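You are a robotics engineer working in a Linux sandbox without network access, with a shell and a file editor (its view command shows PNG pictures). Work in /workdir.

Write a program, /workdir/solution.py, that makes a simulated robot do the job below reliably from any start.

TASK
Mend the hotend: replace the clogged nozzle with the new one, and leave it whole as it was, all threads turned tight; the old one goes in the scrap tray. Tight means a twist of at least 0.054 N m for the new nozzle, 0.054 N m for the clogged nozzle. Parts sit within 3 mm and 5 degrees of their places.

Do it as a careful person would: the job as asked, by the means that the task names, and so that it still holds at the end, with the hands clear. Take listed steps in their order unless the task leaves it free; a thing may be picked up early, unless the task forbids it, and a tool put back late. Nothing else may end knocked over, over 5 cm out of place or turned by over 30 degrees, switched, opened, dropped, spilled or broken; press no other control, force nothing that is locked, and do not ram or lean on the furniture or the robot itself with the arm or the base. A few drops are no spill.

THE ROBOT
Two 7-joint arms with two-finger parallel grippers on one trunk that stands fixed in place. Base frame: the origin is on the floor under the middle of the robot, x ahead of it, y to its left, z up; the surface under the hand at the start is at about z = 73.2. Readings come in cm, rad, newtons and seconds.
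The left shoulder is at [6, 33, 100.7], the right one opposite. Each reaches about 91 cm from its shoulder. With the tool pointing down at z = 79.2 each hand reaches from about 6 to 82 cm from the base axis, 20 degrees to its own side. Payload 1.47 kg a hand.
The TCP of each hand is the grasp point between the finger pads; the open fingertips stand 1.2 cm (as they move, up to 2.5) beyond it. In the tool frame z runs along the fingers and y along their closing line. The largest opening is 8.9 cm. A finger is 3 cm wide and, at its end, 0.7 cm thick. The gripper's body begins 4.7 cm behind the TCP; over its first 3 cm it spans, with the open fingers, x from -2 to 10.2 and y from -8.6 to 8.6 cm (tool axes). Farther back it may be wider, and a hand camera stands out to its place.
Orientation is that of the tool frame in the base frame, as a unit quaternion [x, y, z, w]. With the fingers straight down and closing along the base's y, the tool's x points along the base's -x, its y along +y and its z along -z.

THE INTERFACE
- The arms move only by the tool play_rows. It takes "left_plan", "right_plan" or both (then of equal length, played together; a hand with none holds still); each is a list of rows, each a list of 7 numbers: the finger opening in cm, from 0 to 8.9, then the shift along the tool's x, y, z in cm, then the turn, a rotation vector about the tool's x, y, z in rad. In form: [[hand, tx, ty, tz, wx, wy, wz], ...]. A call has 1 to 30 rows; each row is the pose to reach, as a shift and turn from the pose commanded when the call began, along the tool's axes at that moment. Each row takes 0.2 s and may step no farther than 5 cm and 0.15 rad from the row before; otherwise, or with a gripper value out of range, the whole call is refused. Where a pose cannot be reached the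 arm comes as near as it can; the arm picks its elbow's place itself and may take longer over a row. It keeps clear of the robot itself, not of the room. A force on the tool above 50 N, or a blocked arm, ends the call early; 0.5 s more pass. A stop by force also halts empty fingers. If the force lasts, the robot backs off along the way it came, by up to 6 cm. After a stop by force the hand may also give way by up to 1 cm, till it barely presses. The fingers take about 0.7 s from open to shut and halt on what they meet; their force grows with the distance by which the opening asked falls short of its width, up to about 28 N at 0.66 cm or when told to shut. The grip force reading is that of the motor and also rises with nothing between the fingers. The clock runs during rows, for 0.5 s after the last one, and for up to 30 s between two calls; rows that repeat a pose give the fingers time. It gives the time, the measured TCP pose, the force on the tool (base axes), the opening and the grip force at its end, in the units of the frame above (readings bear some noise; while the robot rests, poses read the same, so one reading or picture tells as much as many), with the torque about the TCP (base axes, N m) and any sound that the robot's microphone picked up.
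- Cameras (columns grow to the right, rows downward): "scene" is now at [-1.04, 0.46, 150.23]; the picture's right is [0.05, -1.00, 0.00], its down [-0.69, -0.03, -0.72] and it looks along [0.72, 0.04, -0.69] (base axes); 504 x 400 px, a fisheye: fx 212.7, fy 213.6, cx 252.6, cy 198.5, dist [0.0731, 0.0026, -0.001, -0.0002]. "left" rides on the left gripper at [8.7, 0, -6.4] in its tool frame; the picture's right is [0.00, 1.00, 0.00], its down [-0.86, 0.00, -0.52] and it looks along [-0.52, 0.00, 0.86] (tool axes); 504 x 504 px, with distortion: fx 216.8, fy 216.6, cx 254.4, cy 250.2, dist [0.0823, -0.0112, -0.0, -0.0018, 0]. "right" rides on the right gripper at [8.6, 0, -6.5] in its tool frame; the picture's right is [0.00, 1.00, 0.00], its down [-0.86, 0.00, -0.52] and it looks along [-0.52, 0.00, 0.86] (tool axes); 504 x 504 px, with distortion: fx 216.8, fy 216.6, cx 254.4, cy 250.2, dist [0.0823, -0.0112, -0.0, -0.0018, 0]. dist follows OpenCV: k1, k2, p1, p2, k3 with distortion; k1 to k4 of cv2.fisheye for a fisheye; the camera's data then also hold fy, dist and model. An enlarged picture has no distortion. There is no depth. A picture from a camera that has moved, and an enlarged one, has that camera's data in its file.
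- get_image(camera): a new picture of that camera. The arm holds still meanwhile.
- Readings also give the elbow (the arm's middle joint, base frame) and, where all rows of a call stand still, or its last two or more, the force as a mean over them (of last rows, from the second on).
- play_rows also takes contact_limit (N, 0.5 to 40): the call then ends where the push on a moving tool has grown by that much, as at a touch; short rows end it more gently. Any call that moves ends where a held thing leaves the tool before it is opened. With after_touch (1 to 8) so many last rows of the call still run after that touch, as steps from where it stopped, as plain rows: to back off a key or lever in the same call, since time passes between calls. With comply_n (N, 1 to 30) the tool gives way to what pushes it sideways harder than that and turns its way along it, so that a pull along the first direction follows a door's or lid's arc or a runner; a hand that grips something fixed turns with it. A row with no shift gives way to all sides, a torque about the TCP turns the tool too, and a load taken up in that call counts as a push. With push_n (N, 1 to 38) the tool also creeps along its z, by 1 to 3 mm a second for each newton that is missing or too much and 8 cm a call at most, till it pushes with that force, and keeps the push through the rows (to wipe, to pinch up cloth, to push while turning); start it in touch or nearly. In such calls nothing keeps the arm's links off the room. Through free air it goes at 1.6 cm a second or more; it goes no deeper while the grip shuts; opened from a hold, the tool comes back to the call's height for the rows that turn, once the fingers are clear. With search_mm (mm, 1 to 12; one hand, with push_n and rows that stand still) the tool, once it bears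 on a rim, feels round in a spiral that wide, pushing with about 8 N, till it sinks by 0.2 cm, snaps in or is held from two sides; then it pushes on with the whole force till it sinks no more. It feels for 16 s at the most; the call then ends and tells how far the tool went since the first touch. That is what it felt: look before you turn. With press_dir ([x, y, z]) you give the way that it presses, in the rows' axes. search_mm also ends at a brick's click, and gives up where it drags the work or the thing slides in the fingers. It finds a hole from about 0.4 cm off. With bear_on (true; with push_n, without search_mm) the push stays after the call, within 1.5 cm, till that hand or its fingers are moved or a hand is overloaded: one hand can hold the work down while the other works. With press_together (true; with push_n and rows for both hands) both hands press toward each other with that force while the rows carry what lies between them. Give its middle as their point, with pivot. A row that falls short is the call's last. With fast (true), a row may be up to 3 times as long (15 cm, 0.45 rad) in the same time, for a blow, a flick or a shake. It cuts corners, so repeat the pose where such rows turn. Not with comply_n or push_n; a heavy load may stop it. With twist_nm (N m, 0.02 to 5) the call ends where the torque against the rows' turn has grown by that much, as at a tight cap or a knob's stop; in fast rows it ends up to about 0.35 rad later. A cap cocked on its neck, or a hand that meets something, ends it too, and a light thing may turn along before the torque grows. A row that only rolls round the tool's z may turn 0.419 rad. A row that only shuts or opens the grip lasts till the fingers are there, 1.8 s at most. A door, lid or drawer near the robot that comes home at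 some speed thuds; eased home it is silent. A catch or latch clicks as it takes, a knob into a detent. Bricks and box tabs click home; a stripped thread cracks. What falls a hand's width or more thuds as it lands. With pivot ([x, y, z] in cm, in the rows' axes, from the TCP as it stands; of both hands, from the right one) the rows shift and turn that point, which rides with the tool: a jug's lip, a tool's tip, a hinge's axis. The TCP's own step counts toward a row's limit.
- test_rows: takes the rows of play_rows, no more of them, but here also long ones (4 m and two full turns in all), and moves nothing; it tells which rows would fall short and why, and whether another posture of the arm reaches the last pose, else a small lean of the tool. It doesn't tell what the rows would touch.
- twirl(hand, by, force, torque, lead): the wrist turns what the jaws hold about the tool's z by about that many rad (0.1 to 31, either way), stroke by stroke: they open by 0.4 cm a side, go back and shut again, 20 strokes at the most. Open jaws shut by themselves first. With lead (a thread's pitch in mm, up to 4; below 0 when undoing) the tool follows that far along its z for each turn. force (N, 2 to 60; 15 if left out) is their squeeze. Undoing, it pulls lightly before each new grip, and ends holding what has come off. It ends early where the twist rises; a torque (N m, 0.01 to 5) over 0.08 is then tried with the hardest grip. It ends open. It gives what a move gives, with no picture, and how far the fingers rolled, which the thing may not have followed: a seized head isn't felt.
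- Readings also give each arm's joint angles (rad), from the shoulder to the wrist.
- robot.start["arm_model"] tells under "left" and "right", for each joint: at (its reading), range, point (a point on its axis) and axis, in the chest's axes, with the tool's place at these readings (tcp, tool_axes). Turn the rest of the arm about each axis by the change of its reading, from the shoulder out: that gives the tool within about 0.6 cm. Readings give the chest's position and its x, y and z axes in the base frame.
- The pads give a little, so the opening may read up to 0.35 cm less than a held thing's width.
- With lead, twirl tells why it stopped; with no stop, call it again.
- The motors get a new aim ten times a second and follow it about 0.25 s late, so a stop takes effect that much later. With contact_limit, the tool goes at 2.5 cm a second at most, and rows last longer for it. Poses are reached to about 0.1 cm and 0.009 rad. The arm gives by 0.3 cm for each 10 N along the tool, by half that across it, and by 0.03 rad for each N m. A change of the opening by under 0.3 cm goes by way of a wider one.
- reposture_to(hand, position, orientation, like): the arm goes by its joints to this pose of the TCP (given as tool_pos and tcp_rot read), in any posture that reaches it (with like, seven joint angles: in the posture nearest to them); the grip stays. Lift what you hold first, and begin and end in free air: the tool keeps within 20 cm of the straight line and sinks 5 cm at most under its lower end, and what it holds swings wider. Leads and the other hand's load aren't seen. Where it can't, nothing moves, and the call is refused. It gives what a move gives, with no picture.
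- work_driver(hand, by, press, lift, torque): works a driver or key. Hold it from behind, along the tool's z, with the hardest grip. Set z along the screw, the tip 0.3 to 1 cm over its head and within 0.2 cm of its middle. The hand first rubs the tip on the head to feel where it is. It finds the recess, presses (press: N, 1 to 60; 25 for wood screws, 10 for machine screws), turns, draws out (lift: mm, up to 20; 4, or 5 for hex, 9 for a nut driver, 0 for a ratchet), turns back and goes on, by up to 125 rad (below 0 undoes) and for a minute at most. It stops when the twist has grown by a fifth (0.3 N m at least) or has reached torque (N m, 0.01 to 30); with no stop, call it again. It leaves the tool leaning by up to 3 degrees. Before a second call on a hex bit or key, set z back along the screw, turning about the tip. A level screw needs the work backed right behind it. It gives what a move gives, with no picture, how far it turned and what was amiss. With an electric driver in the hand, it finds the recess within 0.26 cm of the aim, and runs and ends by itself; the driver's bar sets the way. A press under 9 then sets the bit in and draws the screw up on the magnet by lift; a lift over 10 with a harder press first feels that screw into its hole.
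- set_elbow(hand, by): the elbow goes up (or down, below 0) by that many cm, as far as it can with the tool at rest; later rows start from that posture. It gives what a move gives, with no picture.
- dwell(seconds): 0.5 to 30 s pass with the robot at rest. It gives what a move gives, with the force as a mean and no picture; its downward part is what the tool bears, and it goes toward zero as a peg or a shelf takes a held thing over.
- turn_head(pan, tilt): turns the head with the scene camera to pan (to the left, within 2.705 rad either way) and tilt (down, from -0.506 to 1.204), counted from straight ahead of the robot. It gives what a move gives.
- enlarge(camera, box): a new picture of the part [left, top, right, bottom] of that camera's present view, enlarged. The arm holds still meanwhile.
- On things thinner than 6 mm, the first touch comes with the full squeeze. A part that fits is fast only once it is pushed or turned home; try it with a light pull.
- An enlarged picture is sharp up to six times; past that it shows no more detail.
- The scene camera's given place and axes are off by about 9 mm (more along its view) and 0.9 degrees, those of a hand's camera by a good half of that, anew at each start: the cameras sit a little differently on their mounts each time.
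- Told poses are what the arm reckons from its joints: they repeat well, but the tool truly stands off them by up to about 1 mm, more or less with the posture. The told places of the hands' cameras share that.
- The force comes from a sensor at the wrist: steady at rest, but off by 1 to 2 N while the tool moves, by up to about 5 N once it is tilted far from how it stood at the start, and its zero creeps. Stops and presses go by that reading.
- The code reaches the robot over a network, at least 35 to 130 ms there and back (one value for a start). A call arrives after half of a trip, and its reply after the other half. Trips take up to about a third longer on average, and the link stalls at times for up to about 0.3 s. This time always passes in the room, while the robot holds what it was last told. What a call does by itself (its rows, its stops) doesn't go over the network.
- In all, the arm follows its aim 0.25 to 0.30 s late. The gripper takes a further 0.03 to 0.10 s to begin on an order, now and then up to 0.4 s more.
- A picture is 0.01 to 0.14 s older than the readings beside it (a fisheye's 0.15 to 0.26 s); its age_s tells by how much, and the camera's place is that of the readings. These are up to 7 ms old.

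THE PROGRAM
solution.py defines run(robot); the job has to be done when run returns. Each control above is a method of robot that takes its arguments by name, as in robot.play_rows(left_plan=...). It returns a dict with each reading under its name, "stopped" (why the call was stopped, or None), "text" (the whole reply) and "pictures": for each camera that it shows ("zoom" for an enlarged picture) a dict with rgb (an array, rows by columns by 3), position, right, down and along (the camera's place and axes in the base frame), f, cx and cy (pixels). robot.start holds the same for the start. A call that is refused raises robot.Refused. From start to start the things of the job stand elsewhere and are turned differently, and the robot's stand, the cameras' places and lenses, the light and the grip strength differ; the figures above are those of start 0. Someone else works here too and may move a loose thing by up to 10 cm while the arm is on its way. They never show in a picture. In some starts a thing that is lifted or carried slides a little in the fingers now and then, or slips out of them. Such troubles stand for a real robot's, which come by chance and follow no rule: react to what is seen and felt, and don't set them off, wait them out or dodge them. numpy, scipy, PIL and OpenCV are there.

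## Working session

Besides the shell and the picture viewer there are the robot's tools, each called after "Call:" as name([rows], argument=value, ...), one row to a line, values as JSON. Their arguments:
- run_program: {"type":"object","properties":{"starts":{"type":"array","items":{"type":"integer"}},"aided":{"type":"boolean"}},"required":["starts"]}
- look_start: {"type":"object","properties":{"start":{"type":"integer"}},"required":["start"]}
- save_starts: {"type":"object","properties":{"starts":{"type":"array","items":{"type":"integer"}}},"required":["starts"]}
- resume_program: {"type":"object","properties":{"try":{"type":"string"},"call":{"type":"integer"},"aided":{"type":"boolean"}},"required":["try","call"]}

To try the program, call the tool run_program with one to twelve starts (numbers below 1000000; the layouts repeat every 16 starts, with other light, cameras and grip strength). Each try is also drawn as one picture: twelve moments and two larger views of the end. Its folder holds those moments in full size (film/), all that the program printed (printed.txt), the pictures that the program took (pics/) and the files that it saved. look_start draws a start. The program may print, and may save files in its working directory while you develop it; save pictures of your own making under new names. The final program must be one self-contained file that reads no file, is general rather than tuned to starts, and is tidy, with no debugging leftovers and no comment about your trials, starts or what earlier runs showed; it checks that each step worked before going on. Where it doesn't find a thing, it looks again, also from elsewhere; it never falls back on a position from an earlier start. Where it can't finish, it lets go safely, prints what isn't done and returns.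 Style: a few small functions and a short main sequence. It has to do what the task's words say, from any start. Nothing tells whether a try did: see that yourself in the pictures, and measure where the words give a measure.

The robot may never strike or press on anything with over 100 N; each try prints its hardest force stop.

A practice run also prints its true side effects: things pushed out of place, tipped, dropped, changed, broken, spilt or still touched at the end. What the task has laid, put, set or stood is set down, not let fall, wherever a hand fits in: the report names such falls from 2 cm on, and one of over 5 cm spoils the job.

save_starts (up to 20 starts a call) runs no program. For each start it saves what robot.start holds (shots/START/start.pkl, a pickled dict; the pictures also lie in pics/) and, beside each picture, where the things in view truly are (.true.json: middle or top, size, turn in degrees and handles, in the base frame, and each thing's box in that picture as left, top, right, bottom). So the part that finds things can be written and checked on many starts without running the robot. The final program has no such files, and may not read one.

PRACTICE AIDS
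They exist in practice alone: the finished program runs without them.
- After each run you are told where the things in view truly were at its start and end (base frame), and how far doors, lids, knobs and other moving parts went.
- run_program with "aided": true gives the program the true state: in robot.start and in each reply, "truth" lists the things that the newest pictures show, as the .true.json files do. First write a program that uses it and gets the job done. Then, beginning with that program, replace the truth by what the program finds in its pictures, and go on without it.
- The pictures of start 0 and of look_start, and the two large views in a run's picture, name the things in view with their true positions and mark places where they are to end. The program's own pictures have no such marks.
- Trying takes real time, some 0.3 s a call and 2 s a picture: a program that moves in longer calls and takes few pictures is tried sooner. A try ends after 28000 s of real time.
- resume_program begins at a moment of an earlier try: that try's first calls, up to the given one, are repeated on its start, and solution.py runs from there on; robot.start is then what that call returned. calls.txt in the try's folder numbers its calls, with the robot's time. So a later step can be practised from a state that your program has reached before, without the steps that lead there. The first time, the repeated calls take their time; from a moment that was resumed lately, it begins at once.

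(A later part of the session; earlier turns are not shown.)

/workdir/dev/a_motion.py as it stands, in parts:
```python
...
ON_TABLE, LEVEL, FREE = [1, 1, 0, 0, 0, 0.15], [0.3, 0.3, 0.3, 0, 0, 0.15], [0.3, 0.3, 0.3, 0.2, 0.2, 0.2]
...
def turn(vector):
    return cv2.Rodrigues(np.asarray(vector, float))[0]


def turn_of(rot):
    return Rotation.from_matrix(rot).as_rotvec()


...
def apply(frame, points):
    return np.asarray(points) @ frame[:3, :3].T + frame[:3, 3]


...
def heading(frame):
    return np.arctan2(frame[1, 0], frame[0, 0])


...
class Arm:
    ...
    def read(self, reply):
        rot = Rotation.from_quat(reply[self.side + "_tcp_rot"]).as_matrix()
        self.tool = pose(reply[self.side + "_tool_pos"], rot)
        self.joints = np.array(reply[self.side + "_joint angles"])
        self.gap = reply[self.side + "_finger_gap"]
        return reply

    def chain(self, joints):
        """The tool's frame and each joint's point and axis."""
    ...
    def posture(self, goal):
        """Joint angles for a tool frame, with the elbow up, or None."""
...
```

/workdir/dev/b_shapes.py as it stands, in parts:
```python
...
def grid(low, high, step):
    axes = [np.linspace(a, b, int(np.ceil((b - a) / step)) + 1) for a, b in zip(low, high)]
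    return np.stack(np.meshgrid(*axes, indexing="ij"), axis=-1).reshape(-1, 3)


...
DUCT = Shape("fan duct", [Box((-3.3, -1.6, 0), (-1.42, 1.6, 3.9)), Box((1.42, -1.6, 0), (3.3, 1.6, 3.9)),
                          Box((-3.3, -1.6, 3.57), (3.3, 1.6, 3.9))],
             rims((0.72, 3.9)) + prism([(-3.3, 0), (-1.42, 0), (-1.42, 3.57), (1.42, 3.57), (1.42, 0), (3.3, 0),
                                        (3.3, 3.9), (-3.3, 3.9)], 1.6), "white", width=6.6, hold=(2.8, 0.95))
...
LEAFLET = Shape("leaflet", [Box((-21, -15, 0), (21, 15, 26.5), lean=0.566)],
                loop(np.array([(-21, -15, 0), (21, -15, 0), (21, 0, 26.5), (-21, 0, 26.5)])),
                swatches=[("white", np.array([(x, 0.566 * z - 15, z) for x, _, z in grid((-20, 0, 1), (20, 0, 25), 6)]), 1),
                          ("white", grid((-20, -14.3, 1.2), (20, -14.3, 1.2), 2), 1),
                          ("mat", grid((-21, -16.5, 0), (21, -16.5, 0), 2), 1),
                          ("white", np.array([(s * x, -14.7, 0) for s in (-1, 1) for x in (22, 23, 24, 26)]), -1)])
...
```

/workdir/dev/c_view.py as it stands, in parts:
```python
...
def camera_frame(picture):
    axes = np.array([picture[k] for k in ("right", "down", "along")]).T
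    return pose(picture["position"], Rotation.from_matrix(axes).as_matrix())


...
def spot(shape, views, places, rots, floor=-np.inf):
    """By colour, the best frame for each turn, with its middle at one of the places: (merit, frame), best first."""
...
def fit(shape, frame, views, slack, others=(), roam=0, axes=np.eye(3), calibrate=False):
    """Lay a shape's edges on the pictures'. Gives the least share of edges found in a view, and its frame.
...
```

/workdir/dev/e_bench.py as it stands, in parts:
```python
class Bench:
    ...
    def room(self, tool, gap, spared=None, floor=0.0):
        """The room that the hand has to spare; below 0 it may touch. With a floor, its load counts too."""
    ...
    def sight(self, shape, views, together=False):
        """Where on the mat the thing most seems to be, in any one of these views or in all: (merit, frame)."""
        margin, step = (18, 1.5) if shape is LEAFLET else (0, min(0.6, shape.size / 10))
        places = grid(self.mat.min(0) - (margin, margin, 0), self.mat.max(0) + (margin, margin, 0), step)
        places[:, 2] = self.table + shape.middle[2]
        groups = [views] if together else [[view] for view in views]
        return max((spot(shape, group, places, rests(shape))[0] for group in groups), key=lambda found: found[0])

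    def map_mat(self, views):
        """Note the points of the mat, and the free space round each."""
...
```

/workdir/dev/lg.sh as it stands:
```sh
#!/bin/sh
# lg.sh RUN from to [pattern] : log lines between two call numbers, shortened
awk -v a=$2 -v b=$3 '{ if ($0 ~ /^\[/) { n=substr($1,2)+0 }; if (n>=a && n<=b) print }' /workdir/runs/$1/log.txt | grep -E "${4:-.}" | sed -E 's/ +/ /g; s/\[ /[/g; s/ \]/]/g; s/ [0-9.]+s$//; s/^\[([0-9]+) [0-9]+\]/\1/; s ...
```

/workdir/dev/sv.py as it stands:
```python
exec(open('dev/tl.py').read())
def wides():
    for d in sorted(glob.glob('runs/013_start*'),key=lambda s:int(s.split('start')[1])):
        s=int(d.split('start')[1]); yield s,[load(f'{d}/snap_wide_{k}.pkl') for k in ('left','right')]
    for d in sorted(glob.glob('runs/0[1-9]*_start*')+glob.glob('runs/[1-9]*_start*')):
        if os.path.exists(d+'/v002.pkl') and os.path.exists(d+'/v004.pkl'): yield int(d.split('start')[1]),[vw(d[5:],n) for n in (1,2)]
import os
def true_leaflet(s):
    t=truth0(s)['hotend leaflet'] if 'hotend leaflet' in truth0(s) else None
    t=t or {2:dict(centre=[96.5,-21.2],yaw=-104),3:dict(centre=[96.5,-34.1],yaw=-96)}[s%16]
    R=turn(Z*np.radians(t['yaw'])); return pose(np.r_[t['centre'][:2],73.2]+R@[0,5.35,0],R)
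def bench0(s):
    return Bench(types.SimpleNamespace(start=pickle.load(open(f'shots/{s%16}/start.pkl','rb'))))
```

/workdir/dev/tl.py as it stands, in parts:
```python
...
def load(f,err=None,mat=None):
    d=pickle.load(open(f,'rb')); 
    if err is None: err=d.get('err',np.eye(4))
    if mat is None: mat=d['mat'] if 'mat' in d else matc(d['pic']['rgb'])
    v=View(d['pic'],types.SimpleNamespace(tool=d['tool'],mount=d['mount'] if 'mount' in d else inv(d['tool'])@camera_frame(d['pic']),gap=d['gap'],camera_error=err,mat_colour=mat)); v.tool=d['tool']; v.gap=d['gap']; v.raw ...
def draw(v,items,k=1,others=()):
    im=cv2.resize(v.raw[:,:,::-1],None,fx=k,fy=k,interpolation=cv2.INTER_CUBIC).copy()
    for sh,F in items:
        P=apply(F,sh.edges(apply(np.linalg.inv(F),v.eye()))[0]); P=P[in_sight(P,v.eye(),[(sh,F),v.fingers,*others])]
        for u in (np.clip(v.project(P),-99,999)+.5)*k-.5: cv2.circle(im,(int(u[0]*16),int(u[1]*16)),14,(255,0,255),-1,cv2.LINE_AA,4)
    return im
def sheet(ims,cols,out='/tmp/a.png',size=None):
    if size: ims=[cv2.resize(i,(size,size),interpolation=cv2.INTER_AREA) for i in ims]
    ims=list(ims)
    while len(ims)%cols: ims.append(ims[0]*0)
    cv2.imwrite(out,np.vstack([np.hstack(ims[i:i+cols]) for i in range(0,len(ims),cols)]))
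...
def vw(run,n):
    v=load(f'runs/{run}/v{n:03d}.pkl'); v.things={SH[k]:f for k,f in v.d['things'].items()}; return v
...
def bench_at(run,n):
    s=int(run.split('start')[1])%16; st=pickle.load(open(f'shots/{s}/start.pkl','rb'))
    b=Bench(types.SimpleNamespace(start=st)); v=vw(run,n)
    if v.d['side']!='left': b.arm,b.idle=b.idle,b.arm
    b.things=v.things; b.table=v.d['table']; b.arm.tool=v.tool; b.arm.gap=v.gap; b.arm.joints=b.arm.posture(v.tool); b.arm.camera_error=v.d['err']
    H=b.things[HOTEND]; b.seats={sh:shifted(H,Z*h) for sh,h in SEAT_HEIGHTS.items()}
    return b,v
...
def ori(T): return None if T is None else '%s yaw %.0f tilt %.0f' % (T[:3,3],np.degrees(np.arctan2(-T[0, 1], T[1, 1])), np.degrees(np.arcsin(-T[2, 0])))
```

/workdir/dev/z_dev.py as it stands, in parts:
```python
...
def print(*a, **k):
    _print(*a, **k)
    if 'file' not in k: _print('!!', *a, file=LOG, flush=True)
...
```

Call:
run_program(starts=[0,10,101,102,103,104,108,109], aided=true)

```text
start 0: the program ran to its end; ended at 496 s after 193 calls; force stops 0; side effects: none; picture: runs/022_start0/film.png
truly, at the start (base frame, cm): new nozzle middle [47.7, -7.2, 73.9], turned 66.0 degrees; heater cover middle [59.0, -2.5, 81.0], turned -180.0 degrees; fan duct middle [59.0, -2.5, 80.8], turned -180.0 degrees; clogged nozzle middle [59.0, -2.5, 81.2], turned -180.0 degrees; scrap top [74.3, -1.4, 73.6], turned -148.0 degrees; hotend leaflet middle [65.7, -33.2, 86.5], turned -178.0 degrees
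truly, at the end (base frame, cm): new nozzle middle [59.0, -2.5, 81.2], turned 176.0 degrees; heater cover middle [59.0, -2.5, 81.0], turned 180.0 degrees; fan duct middle [59.0, -2.5, 80.8], turned -180.0 degrees; scrap top [74.3, -1.4, 73.6], turned -148.0 degrees; scrap tray middle [74.3, -1.4, 74.6], turned -148.0 degrees; hotend leaflet middle [65.7, -33.2, 86.5], turned -178.0 degrees; terminal plug middle [98.2, -3.3, 75.0], turned -180.0 degrees; flat fuse middle [101.0, 1.7, 75.0], turned -90.0 degrees
The hotend is mended.

start 10: the program ran to its end; ended at 113 s after 68 calls; force stops 0; side effects: none; picture: runs/022_start10/film.png
truly, at the start (base frame, cm): new nozzle middle [32.5, 0.6, 73.9], turned 82.0 degrees; heater cover middle [59.0, 2.5, 81.0], turned -180.0 degrees; fan duct middle [59.0, 2.5, 80.8], turned -180.0 degrees; clogged nozzle middle [59.0, 2.5, 81.2], turned 180.0 degrees; scrap top [81.3, 4.1, 73.6], turned 176.0 degrees; hotend leaflet middle [71.3, -18.7, 86.5], turned 173.0 degrees
truly, at the end (base frame, cm): new nozzle middle [32.5, 0.6, 73.9], turned 82.0 degrees; heater cover middle [40.7, 14.8, 74.4], turned 125.0 degrees; fan duct middle [38.0, -12.9, 75.1], turned -180.0 degrees; clogged nozzle middle [59.0, 2.5, 81.2], turned -180.0 degrees; scrap top [81.3, 4.1, 73.6], turned 176.0 degrees; scrap tray middle [81.3, 4.1, 74.6], turned 176.0 degrees; hotend leaflet middle [71.3, -18.7, 86.5], turned 173.0 degrees
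Trying again: the heater cover slipped out of the fingers.
Trying again: there is no room for the hand within its reach.
Trying again: there is no room for the hand within its reach.
Trying again: there is no room for the hand within its reach.
Trying again: there is no room for the hand within its reach.
Trying again: there is no room for the hand within its reach.
Trying again: there is no room for the hand within its reach.
Trying again: there is no room for the hand within its reach.
Stopped: it would not work. Not done: take off the heater cover; put the clogged nozzle in the scrap tray; set in the new nozzle; tighten the new nozzle; refit the heater cover; refit the fan duct.

start 101: the program ran to its end; ended at 24 s after 21 calls; force stops 0; side effects: none; picture: runs/022_start101/film.png
truly, at the start (base frame, cm): new nozzle middle [46.5, -8.6, 74.9], turned 13.0 degrees; heater cover middle [59.0, 2.5, 81.0], turned -180.0 degrees; fan duct middle [59.0, 2.5, 80.8], turned -180.0 degrees; clogged nozzle middle [59.0, 2.5, 81.2], turned 180.0 degrees; scrap top [75.3, 0.1, 73.6], turned -162.0 degrees; hotend leaflet middle [57.5, -26.2, 86.5], turned 170.0 degrees
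truly, at the end (base frame, cm): new nozzle middle [46.5, -8.6, 74.9], turned 13.0 degrees; heater cover middle [59.0, 2.5, 81.0], turned -180.0 degrees; fan duct middle [59.0, 2.5, 80.8], turned -180.0 degrees; clogged nozzle middle [59.0, 2.5, 81.2], turned 180.0 degrees; scrap top [75.3, 0.1, 73.6], turned -162.0 degrees; scrap tray middle [75.3, 0.1, 74.6], turned -162.0 degrees; hotend leaflet middle [57.5, -26.2, 86.5], turned 170.0 degrees; terminal plug middle [98.2, 1.7, 75.0], turned 180.0 degrees
Stopped: the fan duct is not as it should be. Not done: take off the fan duct; take off the heater cover; put the clogged nozzle in the scrap tray; set in the new nozzle; tighten the new nozzle; refit the heater cover; refit the fan duct.

start 102: the program ran to its end; ended at 480 s after 197 calls; force stops 0; side effects: none; picture: runs/022_start102/film.png
truly, at the start (base frame, cm): new nozzle middle [47.6, 0.3, 74.9], turned 148.0 degrees; heater cover middle [59.0, 2.5, 81.0], turned -180.0 degrees; fan duct middle [59.0, 2.5, 80.8], turned -180.0 degrees; clogged nozzle middle [59.0, 2.5, 81.2], turned -180.0 degrees; scrap top [66.1, 12.2, 73.6], turned 158.0 degrees; hotend leaflet middle [72.4, -19.6, 86.5], turned -176.0 degrees; scrap tray middle [66.1, 12.2, 74.6], turned 158.0 degrees
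truly, at the end (base frame, cm): new nozzle middle [59.0, 2.5, 81.2], turned 148.0 degrees; heater cover middle [59.0, 2.5, 81.0], turned 178.0 degrees; fan duct middle [59.0, 2.5, 80.8], turned 180.0 degrees; clogged nozzle middle [67.3, 12.9, 75.3], turned 151.0 degrees; scrap top [66.1, 12.2, 73.6], turned 158.0 degrees; scrap tray middle [66.1, 12.2, 74.6], turned 158.0 degrees; hotend leaflet middle [75.8, -18.1, 86.5], turned -179.0 degrees; terminal plug middle [98.2, 1.7, 75.0], turned -180.0 degrees; flat fuse middle [101.0, 6.7, 75.0], turned -90.0 degrees
The hotend is mended.

start 103: the program ran to its end; ended at 467 s after 191 calls; force stops 0; side effects: none; picture: runs/022_start103/film.png
truly, at the start (base frame, cm): new nozzle middle [53.2, 14.9, 74.9], turned -121.0 degrees; heater cover middle [59.0, 2.5, 81.0], turned -180.0 degrees; fan duct middle [59.0, 2.5, 80.8], turned -180.0 degrees; clogged nozzle middle [59.0, 2.5, 81.2], turned 180.0 degrees; scrap top [72.3, 10.3, 73.6], turned -147.0 degrees; hotend leaflet middle [63.7, -18.7, 86.5], turned -176.0 degrees; scrap tray middle [72.3, 10.3, 74.6], turned -147.0 degrees
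truly, at the end (base frame, cm): new nozzle middle [59.0, 2.5, 81.2], turned -116.0 degrees; heater cover middle [59.0, 2.5, 81.0], turned -173.0 degrees; fan duct middle [59.0, 2.5, 80.8], turned -180.0 degrees; clogged nozzle middle [72.1, 9.1, 75.3], turned 30.0 degrees; scrap top [72.3, 10.3, 73.6], turned -147.0 degrees; hotend leaflet middle [63.7, -18.7, 86.5], turned -176.0 degrees; scrap tray middle [72.3, 10.3, 74.6], turned -147.0 degrees; terminal plug middle [98.2, 1.7, 75.0], turned 180.0 degrees
The hotend is mended.

start 104: the program ran to its end; ended at 432 s after 151 calls; force stops 0; side effects: none; picture: runs/022_start104/film.png
truly, at the start (base frame, cm): new nozzle middle [49.2, 5.1, 74.9], turned -44.0 degrees; heater cover middle [59.0, -2.5, 81.0], turned -180.0 degrees; fan duct middle [59.0, -2.5, 80.8], turned -180.0 degrees; scrap top [79.1, 1.9, 73.6], turned 145.0 degrees; hotend leaflet middle [65.9, -23.4, 86.5], turned 176.0 degrees
truly, at the end (base frame, cm): new nozzle middle [59.0, -2.5, 81.2], turned -38.0 degrees; heater cover middle [50.0, 5.6, 74.4], turned -169.0 degrees; fan duct middle [38.0, 9.0, 75.1], turned 180.0 degrees; clogged nozzle middle [76.9, 2.0, 74.3], turned -57.0 degrees; scrap top [79.1, 1.8, 73.6], turned 145.0 degrees; scrap tray middle [79.1, 1.8, 74.6], turned 145.0 degrees; hotend leaflet middle [65.9, -23.4, 86.5], turned 176.0 degrees; terminal plug middle [98.2, -3.3, 75.0], turned -180.0 degrees; flat fuse middle [101.0, 1.7, 75.0], turned -90.0 degrees
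Trying again: there is no room for the hand within its reach.
Trying again: there is no room for the hand within its reach.
Trying again: there is no room for the hand within its reach.
Trying again: there is no room for the hand within its reach.
Trying again: there is no room for the hand within its reach.
Trying again: there is no room for the hand within its reach.
Trying again: there is no room for the hand within its reach.
Trying again: there is no room for the hand within its reach.
Stopped: it would not work. Not done: refit the heater cover; refit the fan duct.

start 108: the program ran to its end; ended at 499 s after 189 calls; force stops 0; side effects: none; picture: runs/022_start108/film.png
truly, at the start (base frame, cm): new nozzle middle [70.6, 10.4, 74.9], turned 133.0 degrees; heater cover middle [59.0, 2.5, 81.0], turned -180.0 degrees; fan duct middle [59.0, 2.5, 80.8], turned -180.0 degrees; scrap top [71.3, -11.4, 73.6], turned -174.0 degrees; hotend leaflet middle [67.6, -28.5, 86.5], turned -180.0 degrees
truly, at the end (base frame, cm): new nozzle middle [59.0, 2.5, 81.2], turned 136.0 degrees; heater cover middle [59.0, 2.5, 81.0], turned -180.0 degrees; fan duct middle [59.0, 2.5, 80.8], turned 180.0 degrees; clogged nozzle middle [69.7, -10.0, 74.3], turned -104.0 degrees; scrap top [71.3, -11.4, 73.6], turned -174.0 degrees; scrap tray middle [71.3, -11.4, 74.6], turned -174.0 degrees; hotend leaflet middle [67.6, -28.5, 86.5], turned -180.0 degrees; terminal plug middle [98.2, 1.7, 75.0], turned 180.0 degrees; flat fuse middle [101.0, 6.7, 75.0], turned -90.0 degrees
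The hotend is mended.

start 109: the program ran to its end; ended at 490 s after 198 calls; force stops 0; side effects: none; picture: runs/022_start109/film.png
truly, at the start (base frame, cm): new nozzle middle [54.8, -6.9, 74.9], turned 83.0 degrees; heater cover middle [59.0, 2.5, 81.0], turned -180.0 degrees; fan duct middle [59.0, 2.5, 80.8], turned -180.0 degrees; clogged nozzle middle [59.0, 2.5, 81.2], turned 180.0 degrees; scrap top [81.2, -0.2, 73.6], turned -173.0 degrees; hotend leaflet middle [67.8, -26.4, 86.5], turned 175.0 degrees
truly, at the end (base frame, cm): new nozzle middle [59.0, 2.5, 81.2], turned 92.0 degrees; heater cover middle [59.0, 2.5, 81.0], turned 179.0 degrees; fan duct middle [59.0, 2.5, 80.8], turned -180.0 degrees; clogged nozzle middle [78.6, -2.2, 74.3], turned -105.0 degrees; scrap top [81.2, -0.2, 73.6], turned -173.0 degrees; scrap tray middle [81.2, -0.2, 74.6], turned -173.0 degrees; hotend leaflet middle [67.8, -26.4, 86.5], turned 175.0 degrees; terminal plug middle [98.2, 1.7, 75.0], turned 180.0 degrees
The hotend is mended.
```

```bash
cd /workdir; dev/lg.sh 022_start10 46 70 | cut -c1-180 | head -14; echo; dev/lg.sh 022_start101 0 30; echo; dev/lg.sh 022_start104 128 160 | head -12;  echo; dev/lg.sh 022_start102 0 300 'leaflet|reach|let go|refus|stopped'
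```

```text
49 fit COV v [17, 18] merit 0.84 at [59.02 2.5 79.86]  hd 0 shift [-0. 0.02 0.06] err [0.02 0. 0.1] 0
49 reach COV [59.02 2.5 83.26] yaw -90 tilt 0 room 1.02
52 fit COV v [19] merit 0.87 at [59.03 2.5 79.86]  hd 2 shift [0.01 -0.01 0.] err [0.03 -0. 0.1] 0
58 hand COV v [20] merit 0.70 at [42. 13.96 79.19]  hd 0 shift [-0.01 -0.08 -0.1] slid [-0.08 -0.01 0.1] err [0. -0.04 0.03] 0
58 held [-0.06 -0. 1.81] pitch 0.4 err [0.01 0.03 0.1] 0
59 play_rows 4.5 stopped: stopped in row 8 (left hand): the held thing left the tool; the commanded pose is now the measured one z 80.02 F [0.0, -0.1, -0.4] gap 0.0
!! Trying again: the COV slipped out of the fingers.
!! Trying again: there is no room for the hand within its reach.
!! Trying again: there is no room for the hand within its reach.
!! Trying again: there is no room for the hand within its reach.
!! Trying again: there is no room for the hand within its reach.
!! Trying again: there is no room for the hand within its reach.
!! Trying again: there is no room for the hand within its reach.
!! Trying again: there is no room for the hand within its reach.

6 sight hotend [1, 2] 0.16 [59.4 1.6 73.2] 12
6 sight leaflet [1, 2] 0.54 [57.03 -32. 73.2] 168
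8 sight hotend [3] 0.24 [58.81 1.6 73.2] 0
21 fit DUCT 0.19 [59. 2.5 78.78] -0.2
21 fit DUCT 0.21 [59. 2.55 78.76] 9.3
21 fit DUCT 0.14 [58.87 2.38 79.7] -14.7
!! Stopped: the DUCT is not as it should be. Not done: take off the fan duct; take off the COV; put the OLD in the scrap tray; set in the NEW; tighten the new nozzle; refit the heater cover; refit the
21 end

130 fit NEW v [38] merit 0.47 at [58.99 -2.54 79.77]  hd 2 shift [-0.01 0.01 0.] err [-0.01 -0.04 0.02] 0
133 twirl stopped: None 18.326 z 83.71 F [0.4, -0.4, 0.0] gap 2.15
134 twirl stopped: the twist at the wrist rose to the torque asked for 0.175 z 83.69 F [0.6, -0.5, 0.2] gap 2.15
136 ===== bring COV on_seat
141 fit COV v [39, 40] merit 0.00 at [58.06 11.03 73.17]  hd -0 shift [-0. -0. -0.] err [8.06 5.43 0.] 0
!! Trying again: there is no room for the hand within its reach.
!! Trying again: there is no room for the hand within its reach.
!! Trying again: there is no room for the hand within its reach.
!! Trying again: there is no room for the hand within its reach.
!! Trying again: there is no room for the hand within its reach.
!! Trying again: there is no room for the hand within its reach.
!! Trying again: there is no room for the hand within its reach.

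6 sight leaflet [1, 2] 0.57 [73.36 -25.39 73.2] -174
20 fit leaflet 0.54 [75.54 -25.09 73.2] -175.7
24 reach DUCT [58.95 2.55 82.54] yaw -90 tilt 0 room 2.12
38 let go DUCT [41.06 -13.09 73.17] yaw -90 tilt -0
49 reach COV [58.97 2.51 83.12] yaw 90 tilt 0 room 1.00
65 let go COV [42.02 -27.02 73.16] yaw 87 tilt 0
77 reach OLD [58.98 2.56 83.61] yaw -90 tilt 0 room 0.78
84 twirl stopped: None -16.755 z 83.95 F [-0.9, 0.4, 0.1] gap 2.17
85 twirl stopped: it has come off its thread and is still held -3.142 z 84.54 F [-0.6, 0.1, -0.3] gap 1.41
98 let go OLD [67.26 12.89 73.6] yaw -117 tilt 3
109 reach NEW [47.58 0.28 77.37] yaw -0 tilt 0 room 0.81
123 let go NEW [59.01 2.55 79.7] yaw -0 tilt 0
130 reach NEW [58.99 2.54 83.85] yaw -90 tilt 0 room 0.80
136 twirl stopped: the twist at the wrist rose to the torque asked for 18.797 z 83.58 F [-1.0, -0.1, -0.1] gap 2.17
144 reach COV [42.01 -27.06 76.58] yaw 60 tilt 0 room 3.54
165 let go COV [58.98 2.55 79.74] yaw 61 tilt -0
176 reach DUCT [41.08 -13.07 76.95] yaw -90 tilt 0 room 2.96
190 let go DUCT [59.01 2.55 78.78] yaw -90 tilt 0
```

View /workdir/runs/022_start102/film.png

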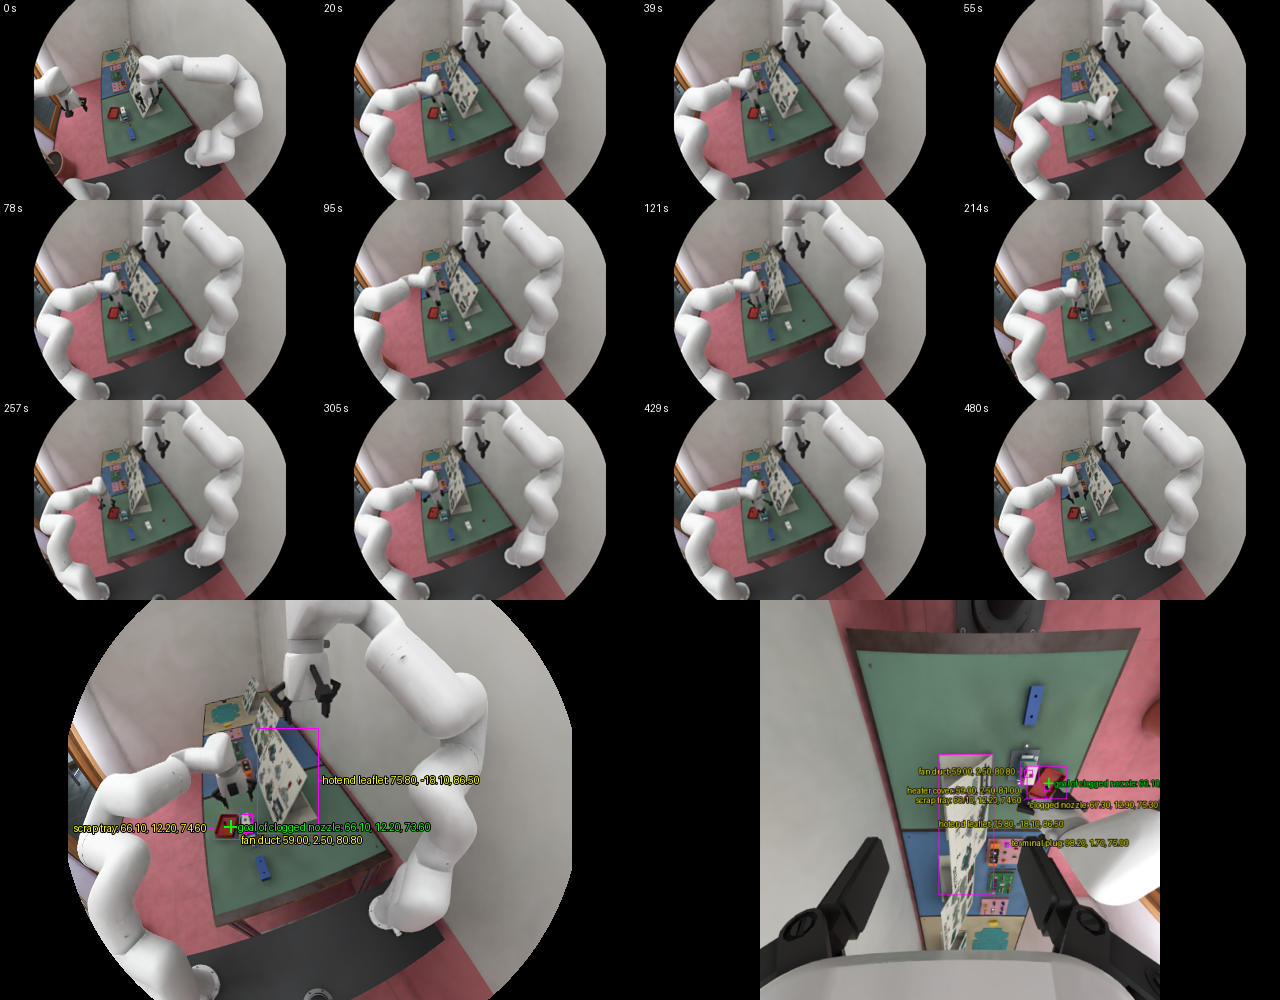

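```bash
cd /workdir; cat > dev/mv.py <<'EOF'
import sys,glob,pickle,numpy as np
for run in sys.argv[1:]:
    last={}
    for f in sorted(glob.glob(f'/workdir/runs/{run}/v*.pkl')):
        d=pickle.load(open(f,'rb'))
        for t in d.get('truth') or []:
            if t['name'] in ('hotend leaflet','scrap tray') and 'centre' in t:
                c=np.array(t['centre']); p=last.get(t['name'])
                if p is not None and np.abs(c-p[0]).max()>0.05: print(run,t['name'],p[1],'->',f[-8:-4],p[0],c,'tool',np.round(d['tool'][:3,3],1))
                last[t['name']]=(c,f[-8:-4])
EOF
python3 dev/mv.py 022_start102 021_start15 021_start11 022_start104; python3 - <<'EOF'
exec(open('dev/sv.py').read())
v=vw('022_start102',1); v.error=vw('022_start102',12).d['err']; F=vw('022_start102',12).things[LEAFLET]
ims=[draw(v,[(LEAFLET,F)])]
ims+=[vw('022_start101',n).raw[:,:,::-1] for n in (5,7,10)]
sheet(ims,4,size=450)
EOF
```

```text
022_start102 hotend leaflet v022 -> v023 [ 72.4 -19.6  86.5] [ 77.9 -15.3  86.5] tool [58.6  2.4 89.6]
022_start102 hotend leaflet v038 -> v039 [ 77.9 -15.3  86.5] [ 75.8 -18.1  86.5] tool [ 41.9 -27.   82. ]
021_start15 hotend leaflet v041 -> v042 [ 64.7 -25.7  86.5] [ 64.9 -25.9  86.5] tool [59.   2.5 89.1]
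021_start11 scrap tray v029 -> v030 [65.4 12.8 74.6] [65.5 12.8 74.6] tool [64.8 11.3 83.9]
022_start104 scrap tray v029 -> v030 [79.1  1.9 74.6] [79.1  1.8 74.6] tool [76.4  2.9 83.4]
```

View /tmp/a.png

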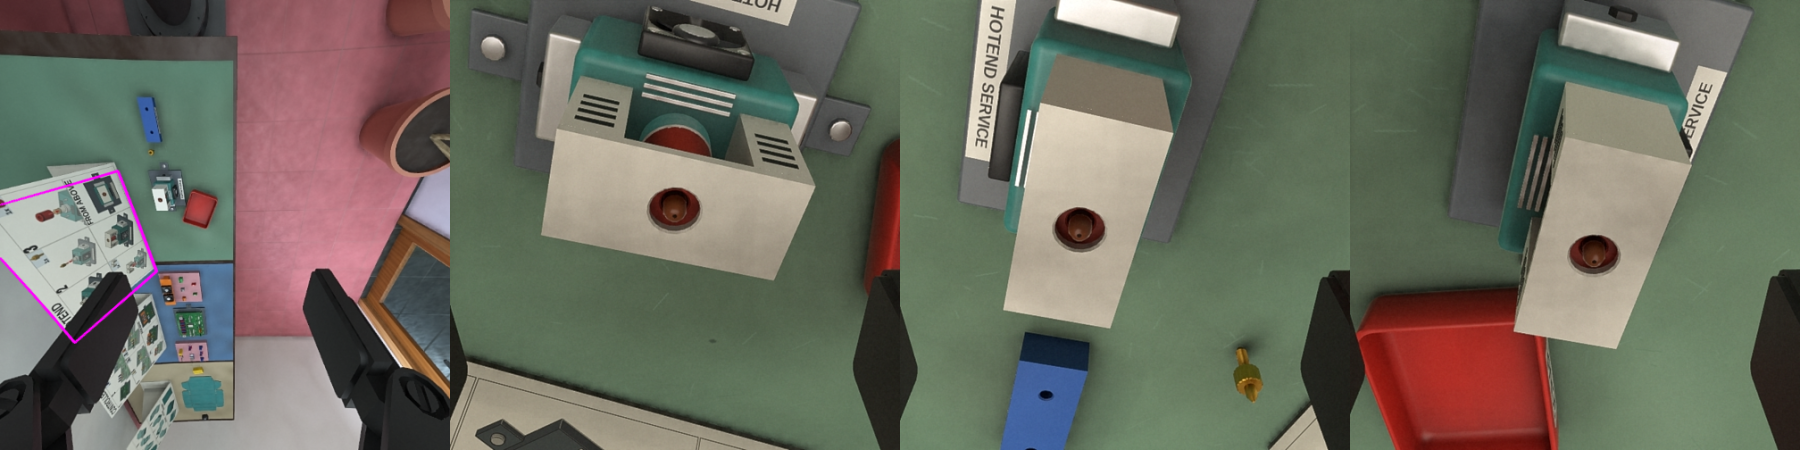

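```bash
cd /workdir; sed -i 's/R@\[0,5.35,0\]/R@[0,6.0,0]/' dev/sv.py; cat > /tmp/t.py <<'EOF'
exec(open('dev/sv.py').read())
def face(xs,zs): return np.array([(x,0.566*z-15,z) for x in xs for z in zs])
S0=LEAFLET.swatches
def sw(k):
    if k==0: return S0
    base=[("white",face(np.arange(-20,21,5),np.arange(1,26,6)),1),("white", face(np.arange(-20,21,2),[1.2]), 1),("mat", grid((-21, -16.2, 0), (21, -16.2, 0), 2), 1)]
    if k==1: return base+[("white",face((-20.3,20.3),np.arange(1,26,2)),1),("white",face((-21.8,21.8,-23,23),np.arange(0,26,2)),-1)]
    if k==2: return base+[("white",face((-20.4,20.4),np.arange(1,26,2)),1),("white",face((-21.7,21.7),np.arange(0,26,2)),-1),("white", np.array([(s * x, -14.7, 0) for s in (-1, 1) for x in (22, 23, 24, 26)]), -1)]
E={}
for s,W in wides():
    b=bench0(s); b.map_mat(W); T=true_leaflet(s); LEAFLET.swatches=S0
    m,F=b.sight(LEAFLET,W,together=True)
    e=lambda F: np.r_[(inv(T)@F)[:2,3],np.degrees(heading(inv(T)@F))]
    v=W[s%16 in (2,3)]
    for k in (0,1,2):
        LEAFLET.swatches=sw(k)
        rots=np.array([F[:3,:3]@turn(Z*a) for a in np.radians(np.arange(-10,11,1))])
        for name,V in ('one',[v]),('two',W):
            m2,F2=spot(LEAFLET,V,apply(F,LEAFLET.middle+grid((-11,-3,0),(11,3,0),.4)),rots)[0]; E.setdefault((k,name),[]).append(np.r_[e(F2),s])
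            if name=='one': E.setdefault((k,'fit'),[]).append(np.r_[e(fit(LEAFLET,F2,[v],ON_TABLE)[1]),s])
for k,e in E.items(): e=np.array(e); print(k,'mean',e[:,:3].mean(0),'sd',e[:,:3].std(0),'max',np.abs(e[:,:3]).max(0),e[np.abs(e[:,:3]).argmax(0),3])
EOF
python3 /tmp/t.py; cat > /tmp/t2.py <<'EOF'
exec(open('dev/sv.py').read())
b,v=bench_at('022_start102',22); v2=vw('022_start102',23); A=b.arm
j0,j1=A.posture(v.tool),A.posture(v2.tool); print(ori(v.tool),ori(v2.tool),j0,j1); est=b.things[LEAFLET]
for name,F in ('est',est),('true',true_leaflet(102)):
    b.things={LEAFLET:F}; print(name,np.round([b.room(A.chain(j)[0],8.9) for j in np.linspace(j0,j1,12)],1))
print(np.round([A.chain(j)[0][:3,3] for j in np.linspace(j0,j1,6)],1))
EOF
python3 /tmp/t2.py; grep -A12 "^6[5-9] " runs/022_start102/calls.txt | head -14 | tr '\n' ';'
```

```text
(0, 'one') mean [-0.216 -0.025 -1.419] sd [0.84  0.488 1.185] max [2.377 1.021 3.   ] [102. 103.   0.]
(0, 'fit') mean [-0.08   0.371 -0.233] sd [0.831 0.487 0.639] max [2.075 0.956 1.252] [102.  12.  15.]
(0, 'two') mean [-0.687 -0.354  0.194] sd [1.937 0.385 1.281] max [8.02  1.299 4.   ] [2. 3. 2.]
(1, 'one') mean [ 0.502 -0.301  0.161] sd [0.644 0.411 0.987] max [1.308 1.075 2.   ] [ 0. 24. 15.]
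(1, 'fit') mean [0.175 0.189 0.147] sd [0.592 0.594 0.864] max [1.24  1.395 1.873] [ 11.  24. 108.]
(1, 'two') mean [-0.08  -0.439  0.871] sd [2.249 0.395 0.793] max [8.564 1.299 2.   ] [ 2.  3. 15.]
(2, 'one') mean [ 0.436 -0.406  0.452] sd [0.722 0.433 0.874] max [1.467 1.8   2.   ] [ 1. 12.  2.]
(2, 'fit') mean [0.233 0.079 0.215] sd [0.767 0.598 0.882] max [1.553 1.625 2.782] [ 1. 12. 12.]
(2, 'two') mean [-0.145 -0.507  1.419] sd [2.154 0.441 1.185] max [8.193 1.475 3.   ] [ 2. 24. 10.]
[ 42.15 -27.02  82.04] yaw -0 tilt -0 [58.55  2.43 89.58] yaw -0 tilt 0 [ 1.02   1.019  0.018  0.912 -0.014  1.211 -2.107] [ 0.522  0.526  0.009  1.531 -0.008  1.084 -2.611]
est [ 5.5  3.   1.1 -0.2  0.1 -0.3  0.6  1.8  1.8  2.   2.2  4.2]
true [ 2.7  0.5 -1.5 -1.  -1.5 -2.2  0.8  1.9  1.8  2.   2.3  4.4]
[[ 42.1 -27.   82. ]
 [ 47.2 -22.1  83.9]
 [ 51.4 -16.5  85.5]
 [ 54.7 -10.4  87.1]
 [ 57.1  -4.1  88.4]
 [ 58.5   2.4  89.6]]
65 105.0 s play_rows;66 106.4 s play_rows;67 108.5 s play_rows;68 110.1 s play_rows;69 111.0 s reposture_to;70 111.1 s enlarge;71 114.0 s reposture_to;72 114.1 s enlarge;73 118.4 s reposture_to;74 120.6 s reposture_to;75 120.7 s enlarge;76 127.7 s reposture_to;77 127.8 s enlarge;78 132.7 s play_rows;
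```

```bash
cd /workdir; python3 - <<'EOF'
exec(open('dev/sv.py').read())
for f in sorted(glob.glob('runs/022_start104/v*.pkl'))[20:]:
    d=pickle.load(open(f,'rb')); t={t['name']:t for t in d['truth']}.get('heater cover'); print(f[-7:-4],np.round(d['tool'][:3,3]).astype(int),t and t['centre'][:2],end='; ')
print()
V=[vw('022_start101',n) for n in range(5,11)]
for v in V: v.error=V[0].error
F=V[0].things[DUCT]; print(F[:3,3],len(V))
sh,F=fit(DUCT,F,V,[1,1,1,0,0,.1],roam=90,calibrate=True); print(sh,F[:3,3],V[0].error[:3,3],turn_of(V[0].error[:3,:3]),[round(fit(DUCT,F,[v],[0]*6)[0],2) for v in V])
sheet([draw(v,[(DUCT,F)]) for v in V],6,size=320)
EOF
```

```text
021 [58 11 82] [58.1, 11.1]; 022 [58 11 82] [58.1, 11.1]; 023 [59 -2 90] [58.1, 11.1]; 024 [59 -2 90] [58.1, 11.1]; 025 [59 -3 90] [58.1, 11.1]; 026 [74 10 88] [58.1, 11.1]; 027 [70  2 88] [58.1, 11.1]; 028 [78  2 83] [58.1, 11.1]; 029 [78  2 83] [58.1, 11.1]; 030 [76  3 83] [58.1, 11.1]; 031 [78  5 83] [58.1, 11.1]; 032 [48  5 84] [58.1, 11.1]; 033 [48  5 84] [58.1, 11.1]; 034 [49  5 83] [58.1, 11.1]; 035 [59 -3 90] [58.1, 11.1]; 036 [59 -3 90] [58.1, 11.1]; 037 [59 -3 90] [58.1, 11.1]; 038 [59 -3 90] [58.1, 11.1]; 039 [58 11 82] [53.5, 8.1]; 040 [58 11 82] [50.0, 5.6]; 
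[58.808  1.6   78.8  ] 6
0.19387212 [59.002  2.5   78.779] [ 0.34   0.741 -0.846] [0.005 0.004 0.008] [np.float32(0.19), np.float32(0.83), np.float32(0.87), np.float32(0.78), np.float32(0.82), np.float32(0.52)]
```

View /tmp/a.png

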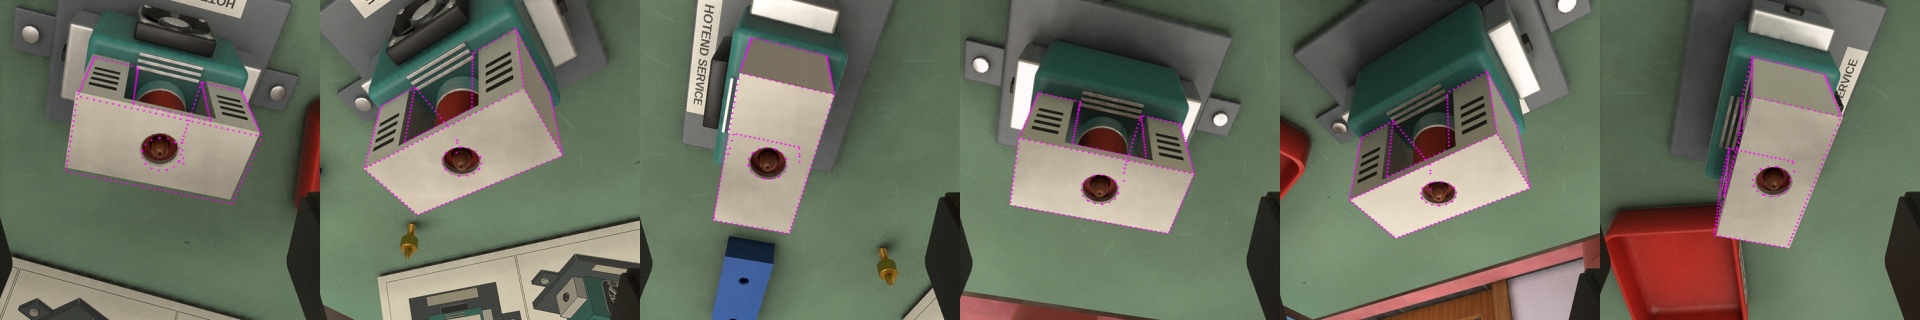

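```bash
cd /workdir; python3 - <<'EOF'
exec(open('dev/sv.py').read())
for run,ns in (('022_start101',range(1,11)),('022_start103',range(3,24))):
  print(run)
  for n in ns:
    v=vw(run,n); C=camera_frame(v.d['pic']); print(n,np.round(C[:3,3]-v.told[:3,3],2),np.round(turn_of(C[:3,:3]@v.told[:3,:3].T),4),v.d['pic'].get('age_s'),end=' | ' if n%2 else '\n')
print(v.d['pic'].keys())
EOF
```

```text
022_start101
1 [-0.03 -0.06 -0.01] [ 0.004 -0.001  0.001] 0.12 | 2 [ 0.05 -0.02  0.01] [-0.001  0.002 -0.003] 0.134
3 [-0.04 -0.06  0.  ] [ 0.004 -0.001  0.001] 0.11 | 4 [ 0.05  0.06 -0.03] [-0.003  0.003 -0.002] 0.114
5 [-0.08  0.04 -0.09] [ 0.002  0.002 -0.   ] 0.133 | 6 [-0.02  0.07  0.04] [ 0.001 -0.001 -0.001] 0.11
7 [-0.02  0.04 -0.01] [ 0.001 -0.003 -0.   ] 0.126 | 8 [ 0.02  0.01 -0.02] [ 0.    -0.002 -0.002] 0.127
9 [ 0.01 -0.02 -0.01] [ 0.    -0.001  0.   ] 0.109 | 10 [ 0.03  0.02 -0.02] [ 0.001 -0.    -0.001] 0.13
022_start103
3 [0.02 0.01 0.05] [-0.001  0.     0.001] 0.047 | 4 [-0.02  0.06 -0.05] [-0.002 -0.     0.   ] 0.036
5 [-0.03  0.04  0.02] [0.001 0.    0.001] 0.023 | 6 [-0.01  0.    0.01] [ 0.001 -0.001 -0.001] 0.05
7 [-0.05  0.06  0.07] [-0.001 -0.004  0.002] 0.037 | 8 [-0.06  0.05  0.05] [-0.003 -0.003 -0.   ] 0.037
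9 [-0.01 -0.    0.  ] [-0.002 -0.002  0.001] 0.023 | 10 [-0.03  0.01  0.02] [-0.002 -0.001  0.001] 0.05
11 [-0.01 -0.    0.03] [-0.002  0.001  0.   ] 0.02 | 12 [-0.01  0.03  0.04] [ 0.001 -0.001 -0.   ] 0.03
13 [-0.03  0.02  0.04] [ 0.002 -0.001  0.002] 0.03 | 14 [-0.04  0.03 -0.02] [ 0.001 -0.002 -0.   ] 0.04
15 [-0.04  0.    0.04] [ 0.001 -0.     0.002] 0.049 | 16 [-0.05  0.02  0.06] [-0.    -0.004  0.   ] 0.033
17 [-0.05  0.05  0.05] [-0.    -0.004  0.001] 0.049 | 18 [0.02 0.   0.04] [-0.002 -0.001  0.001] 0.039
19 [-0.01  0.03  0.03] [-0.002 -0.001  0.001] 0.046 | 20 [ 0.03  0.11 -0.01] [-0.002 -0.     0.002] 0.029
21 [ 0.04  0.06 -0.05] [-0.003  0.001  0.004] 0.036 | 22 [-0.05  0.03  0.06] [-0.001 -0.003  0.   ] 0.049
23 [-0.07 -0.07  0.04] [-0.002 -0.003 -0.002] 0.022 | dict_keys(['position', 'right', 'down', 'along', 'f', 'cx', 'cy', 'age_s', 'rgb'])
```

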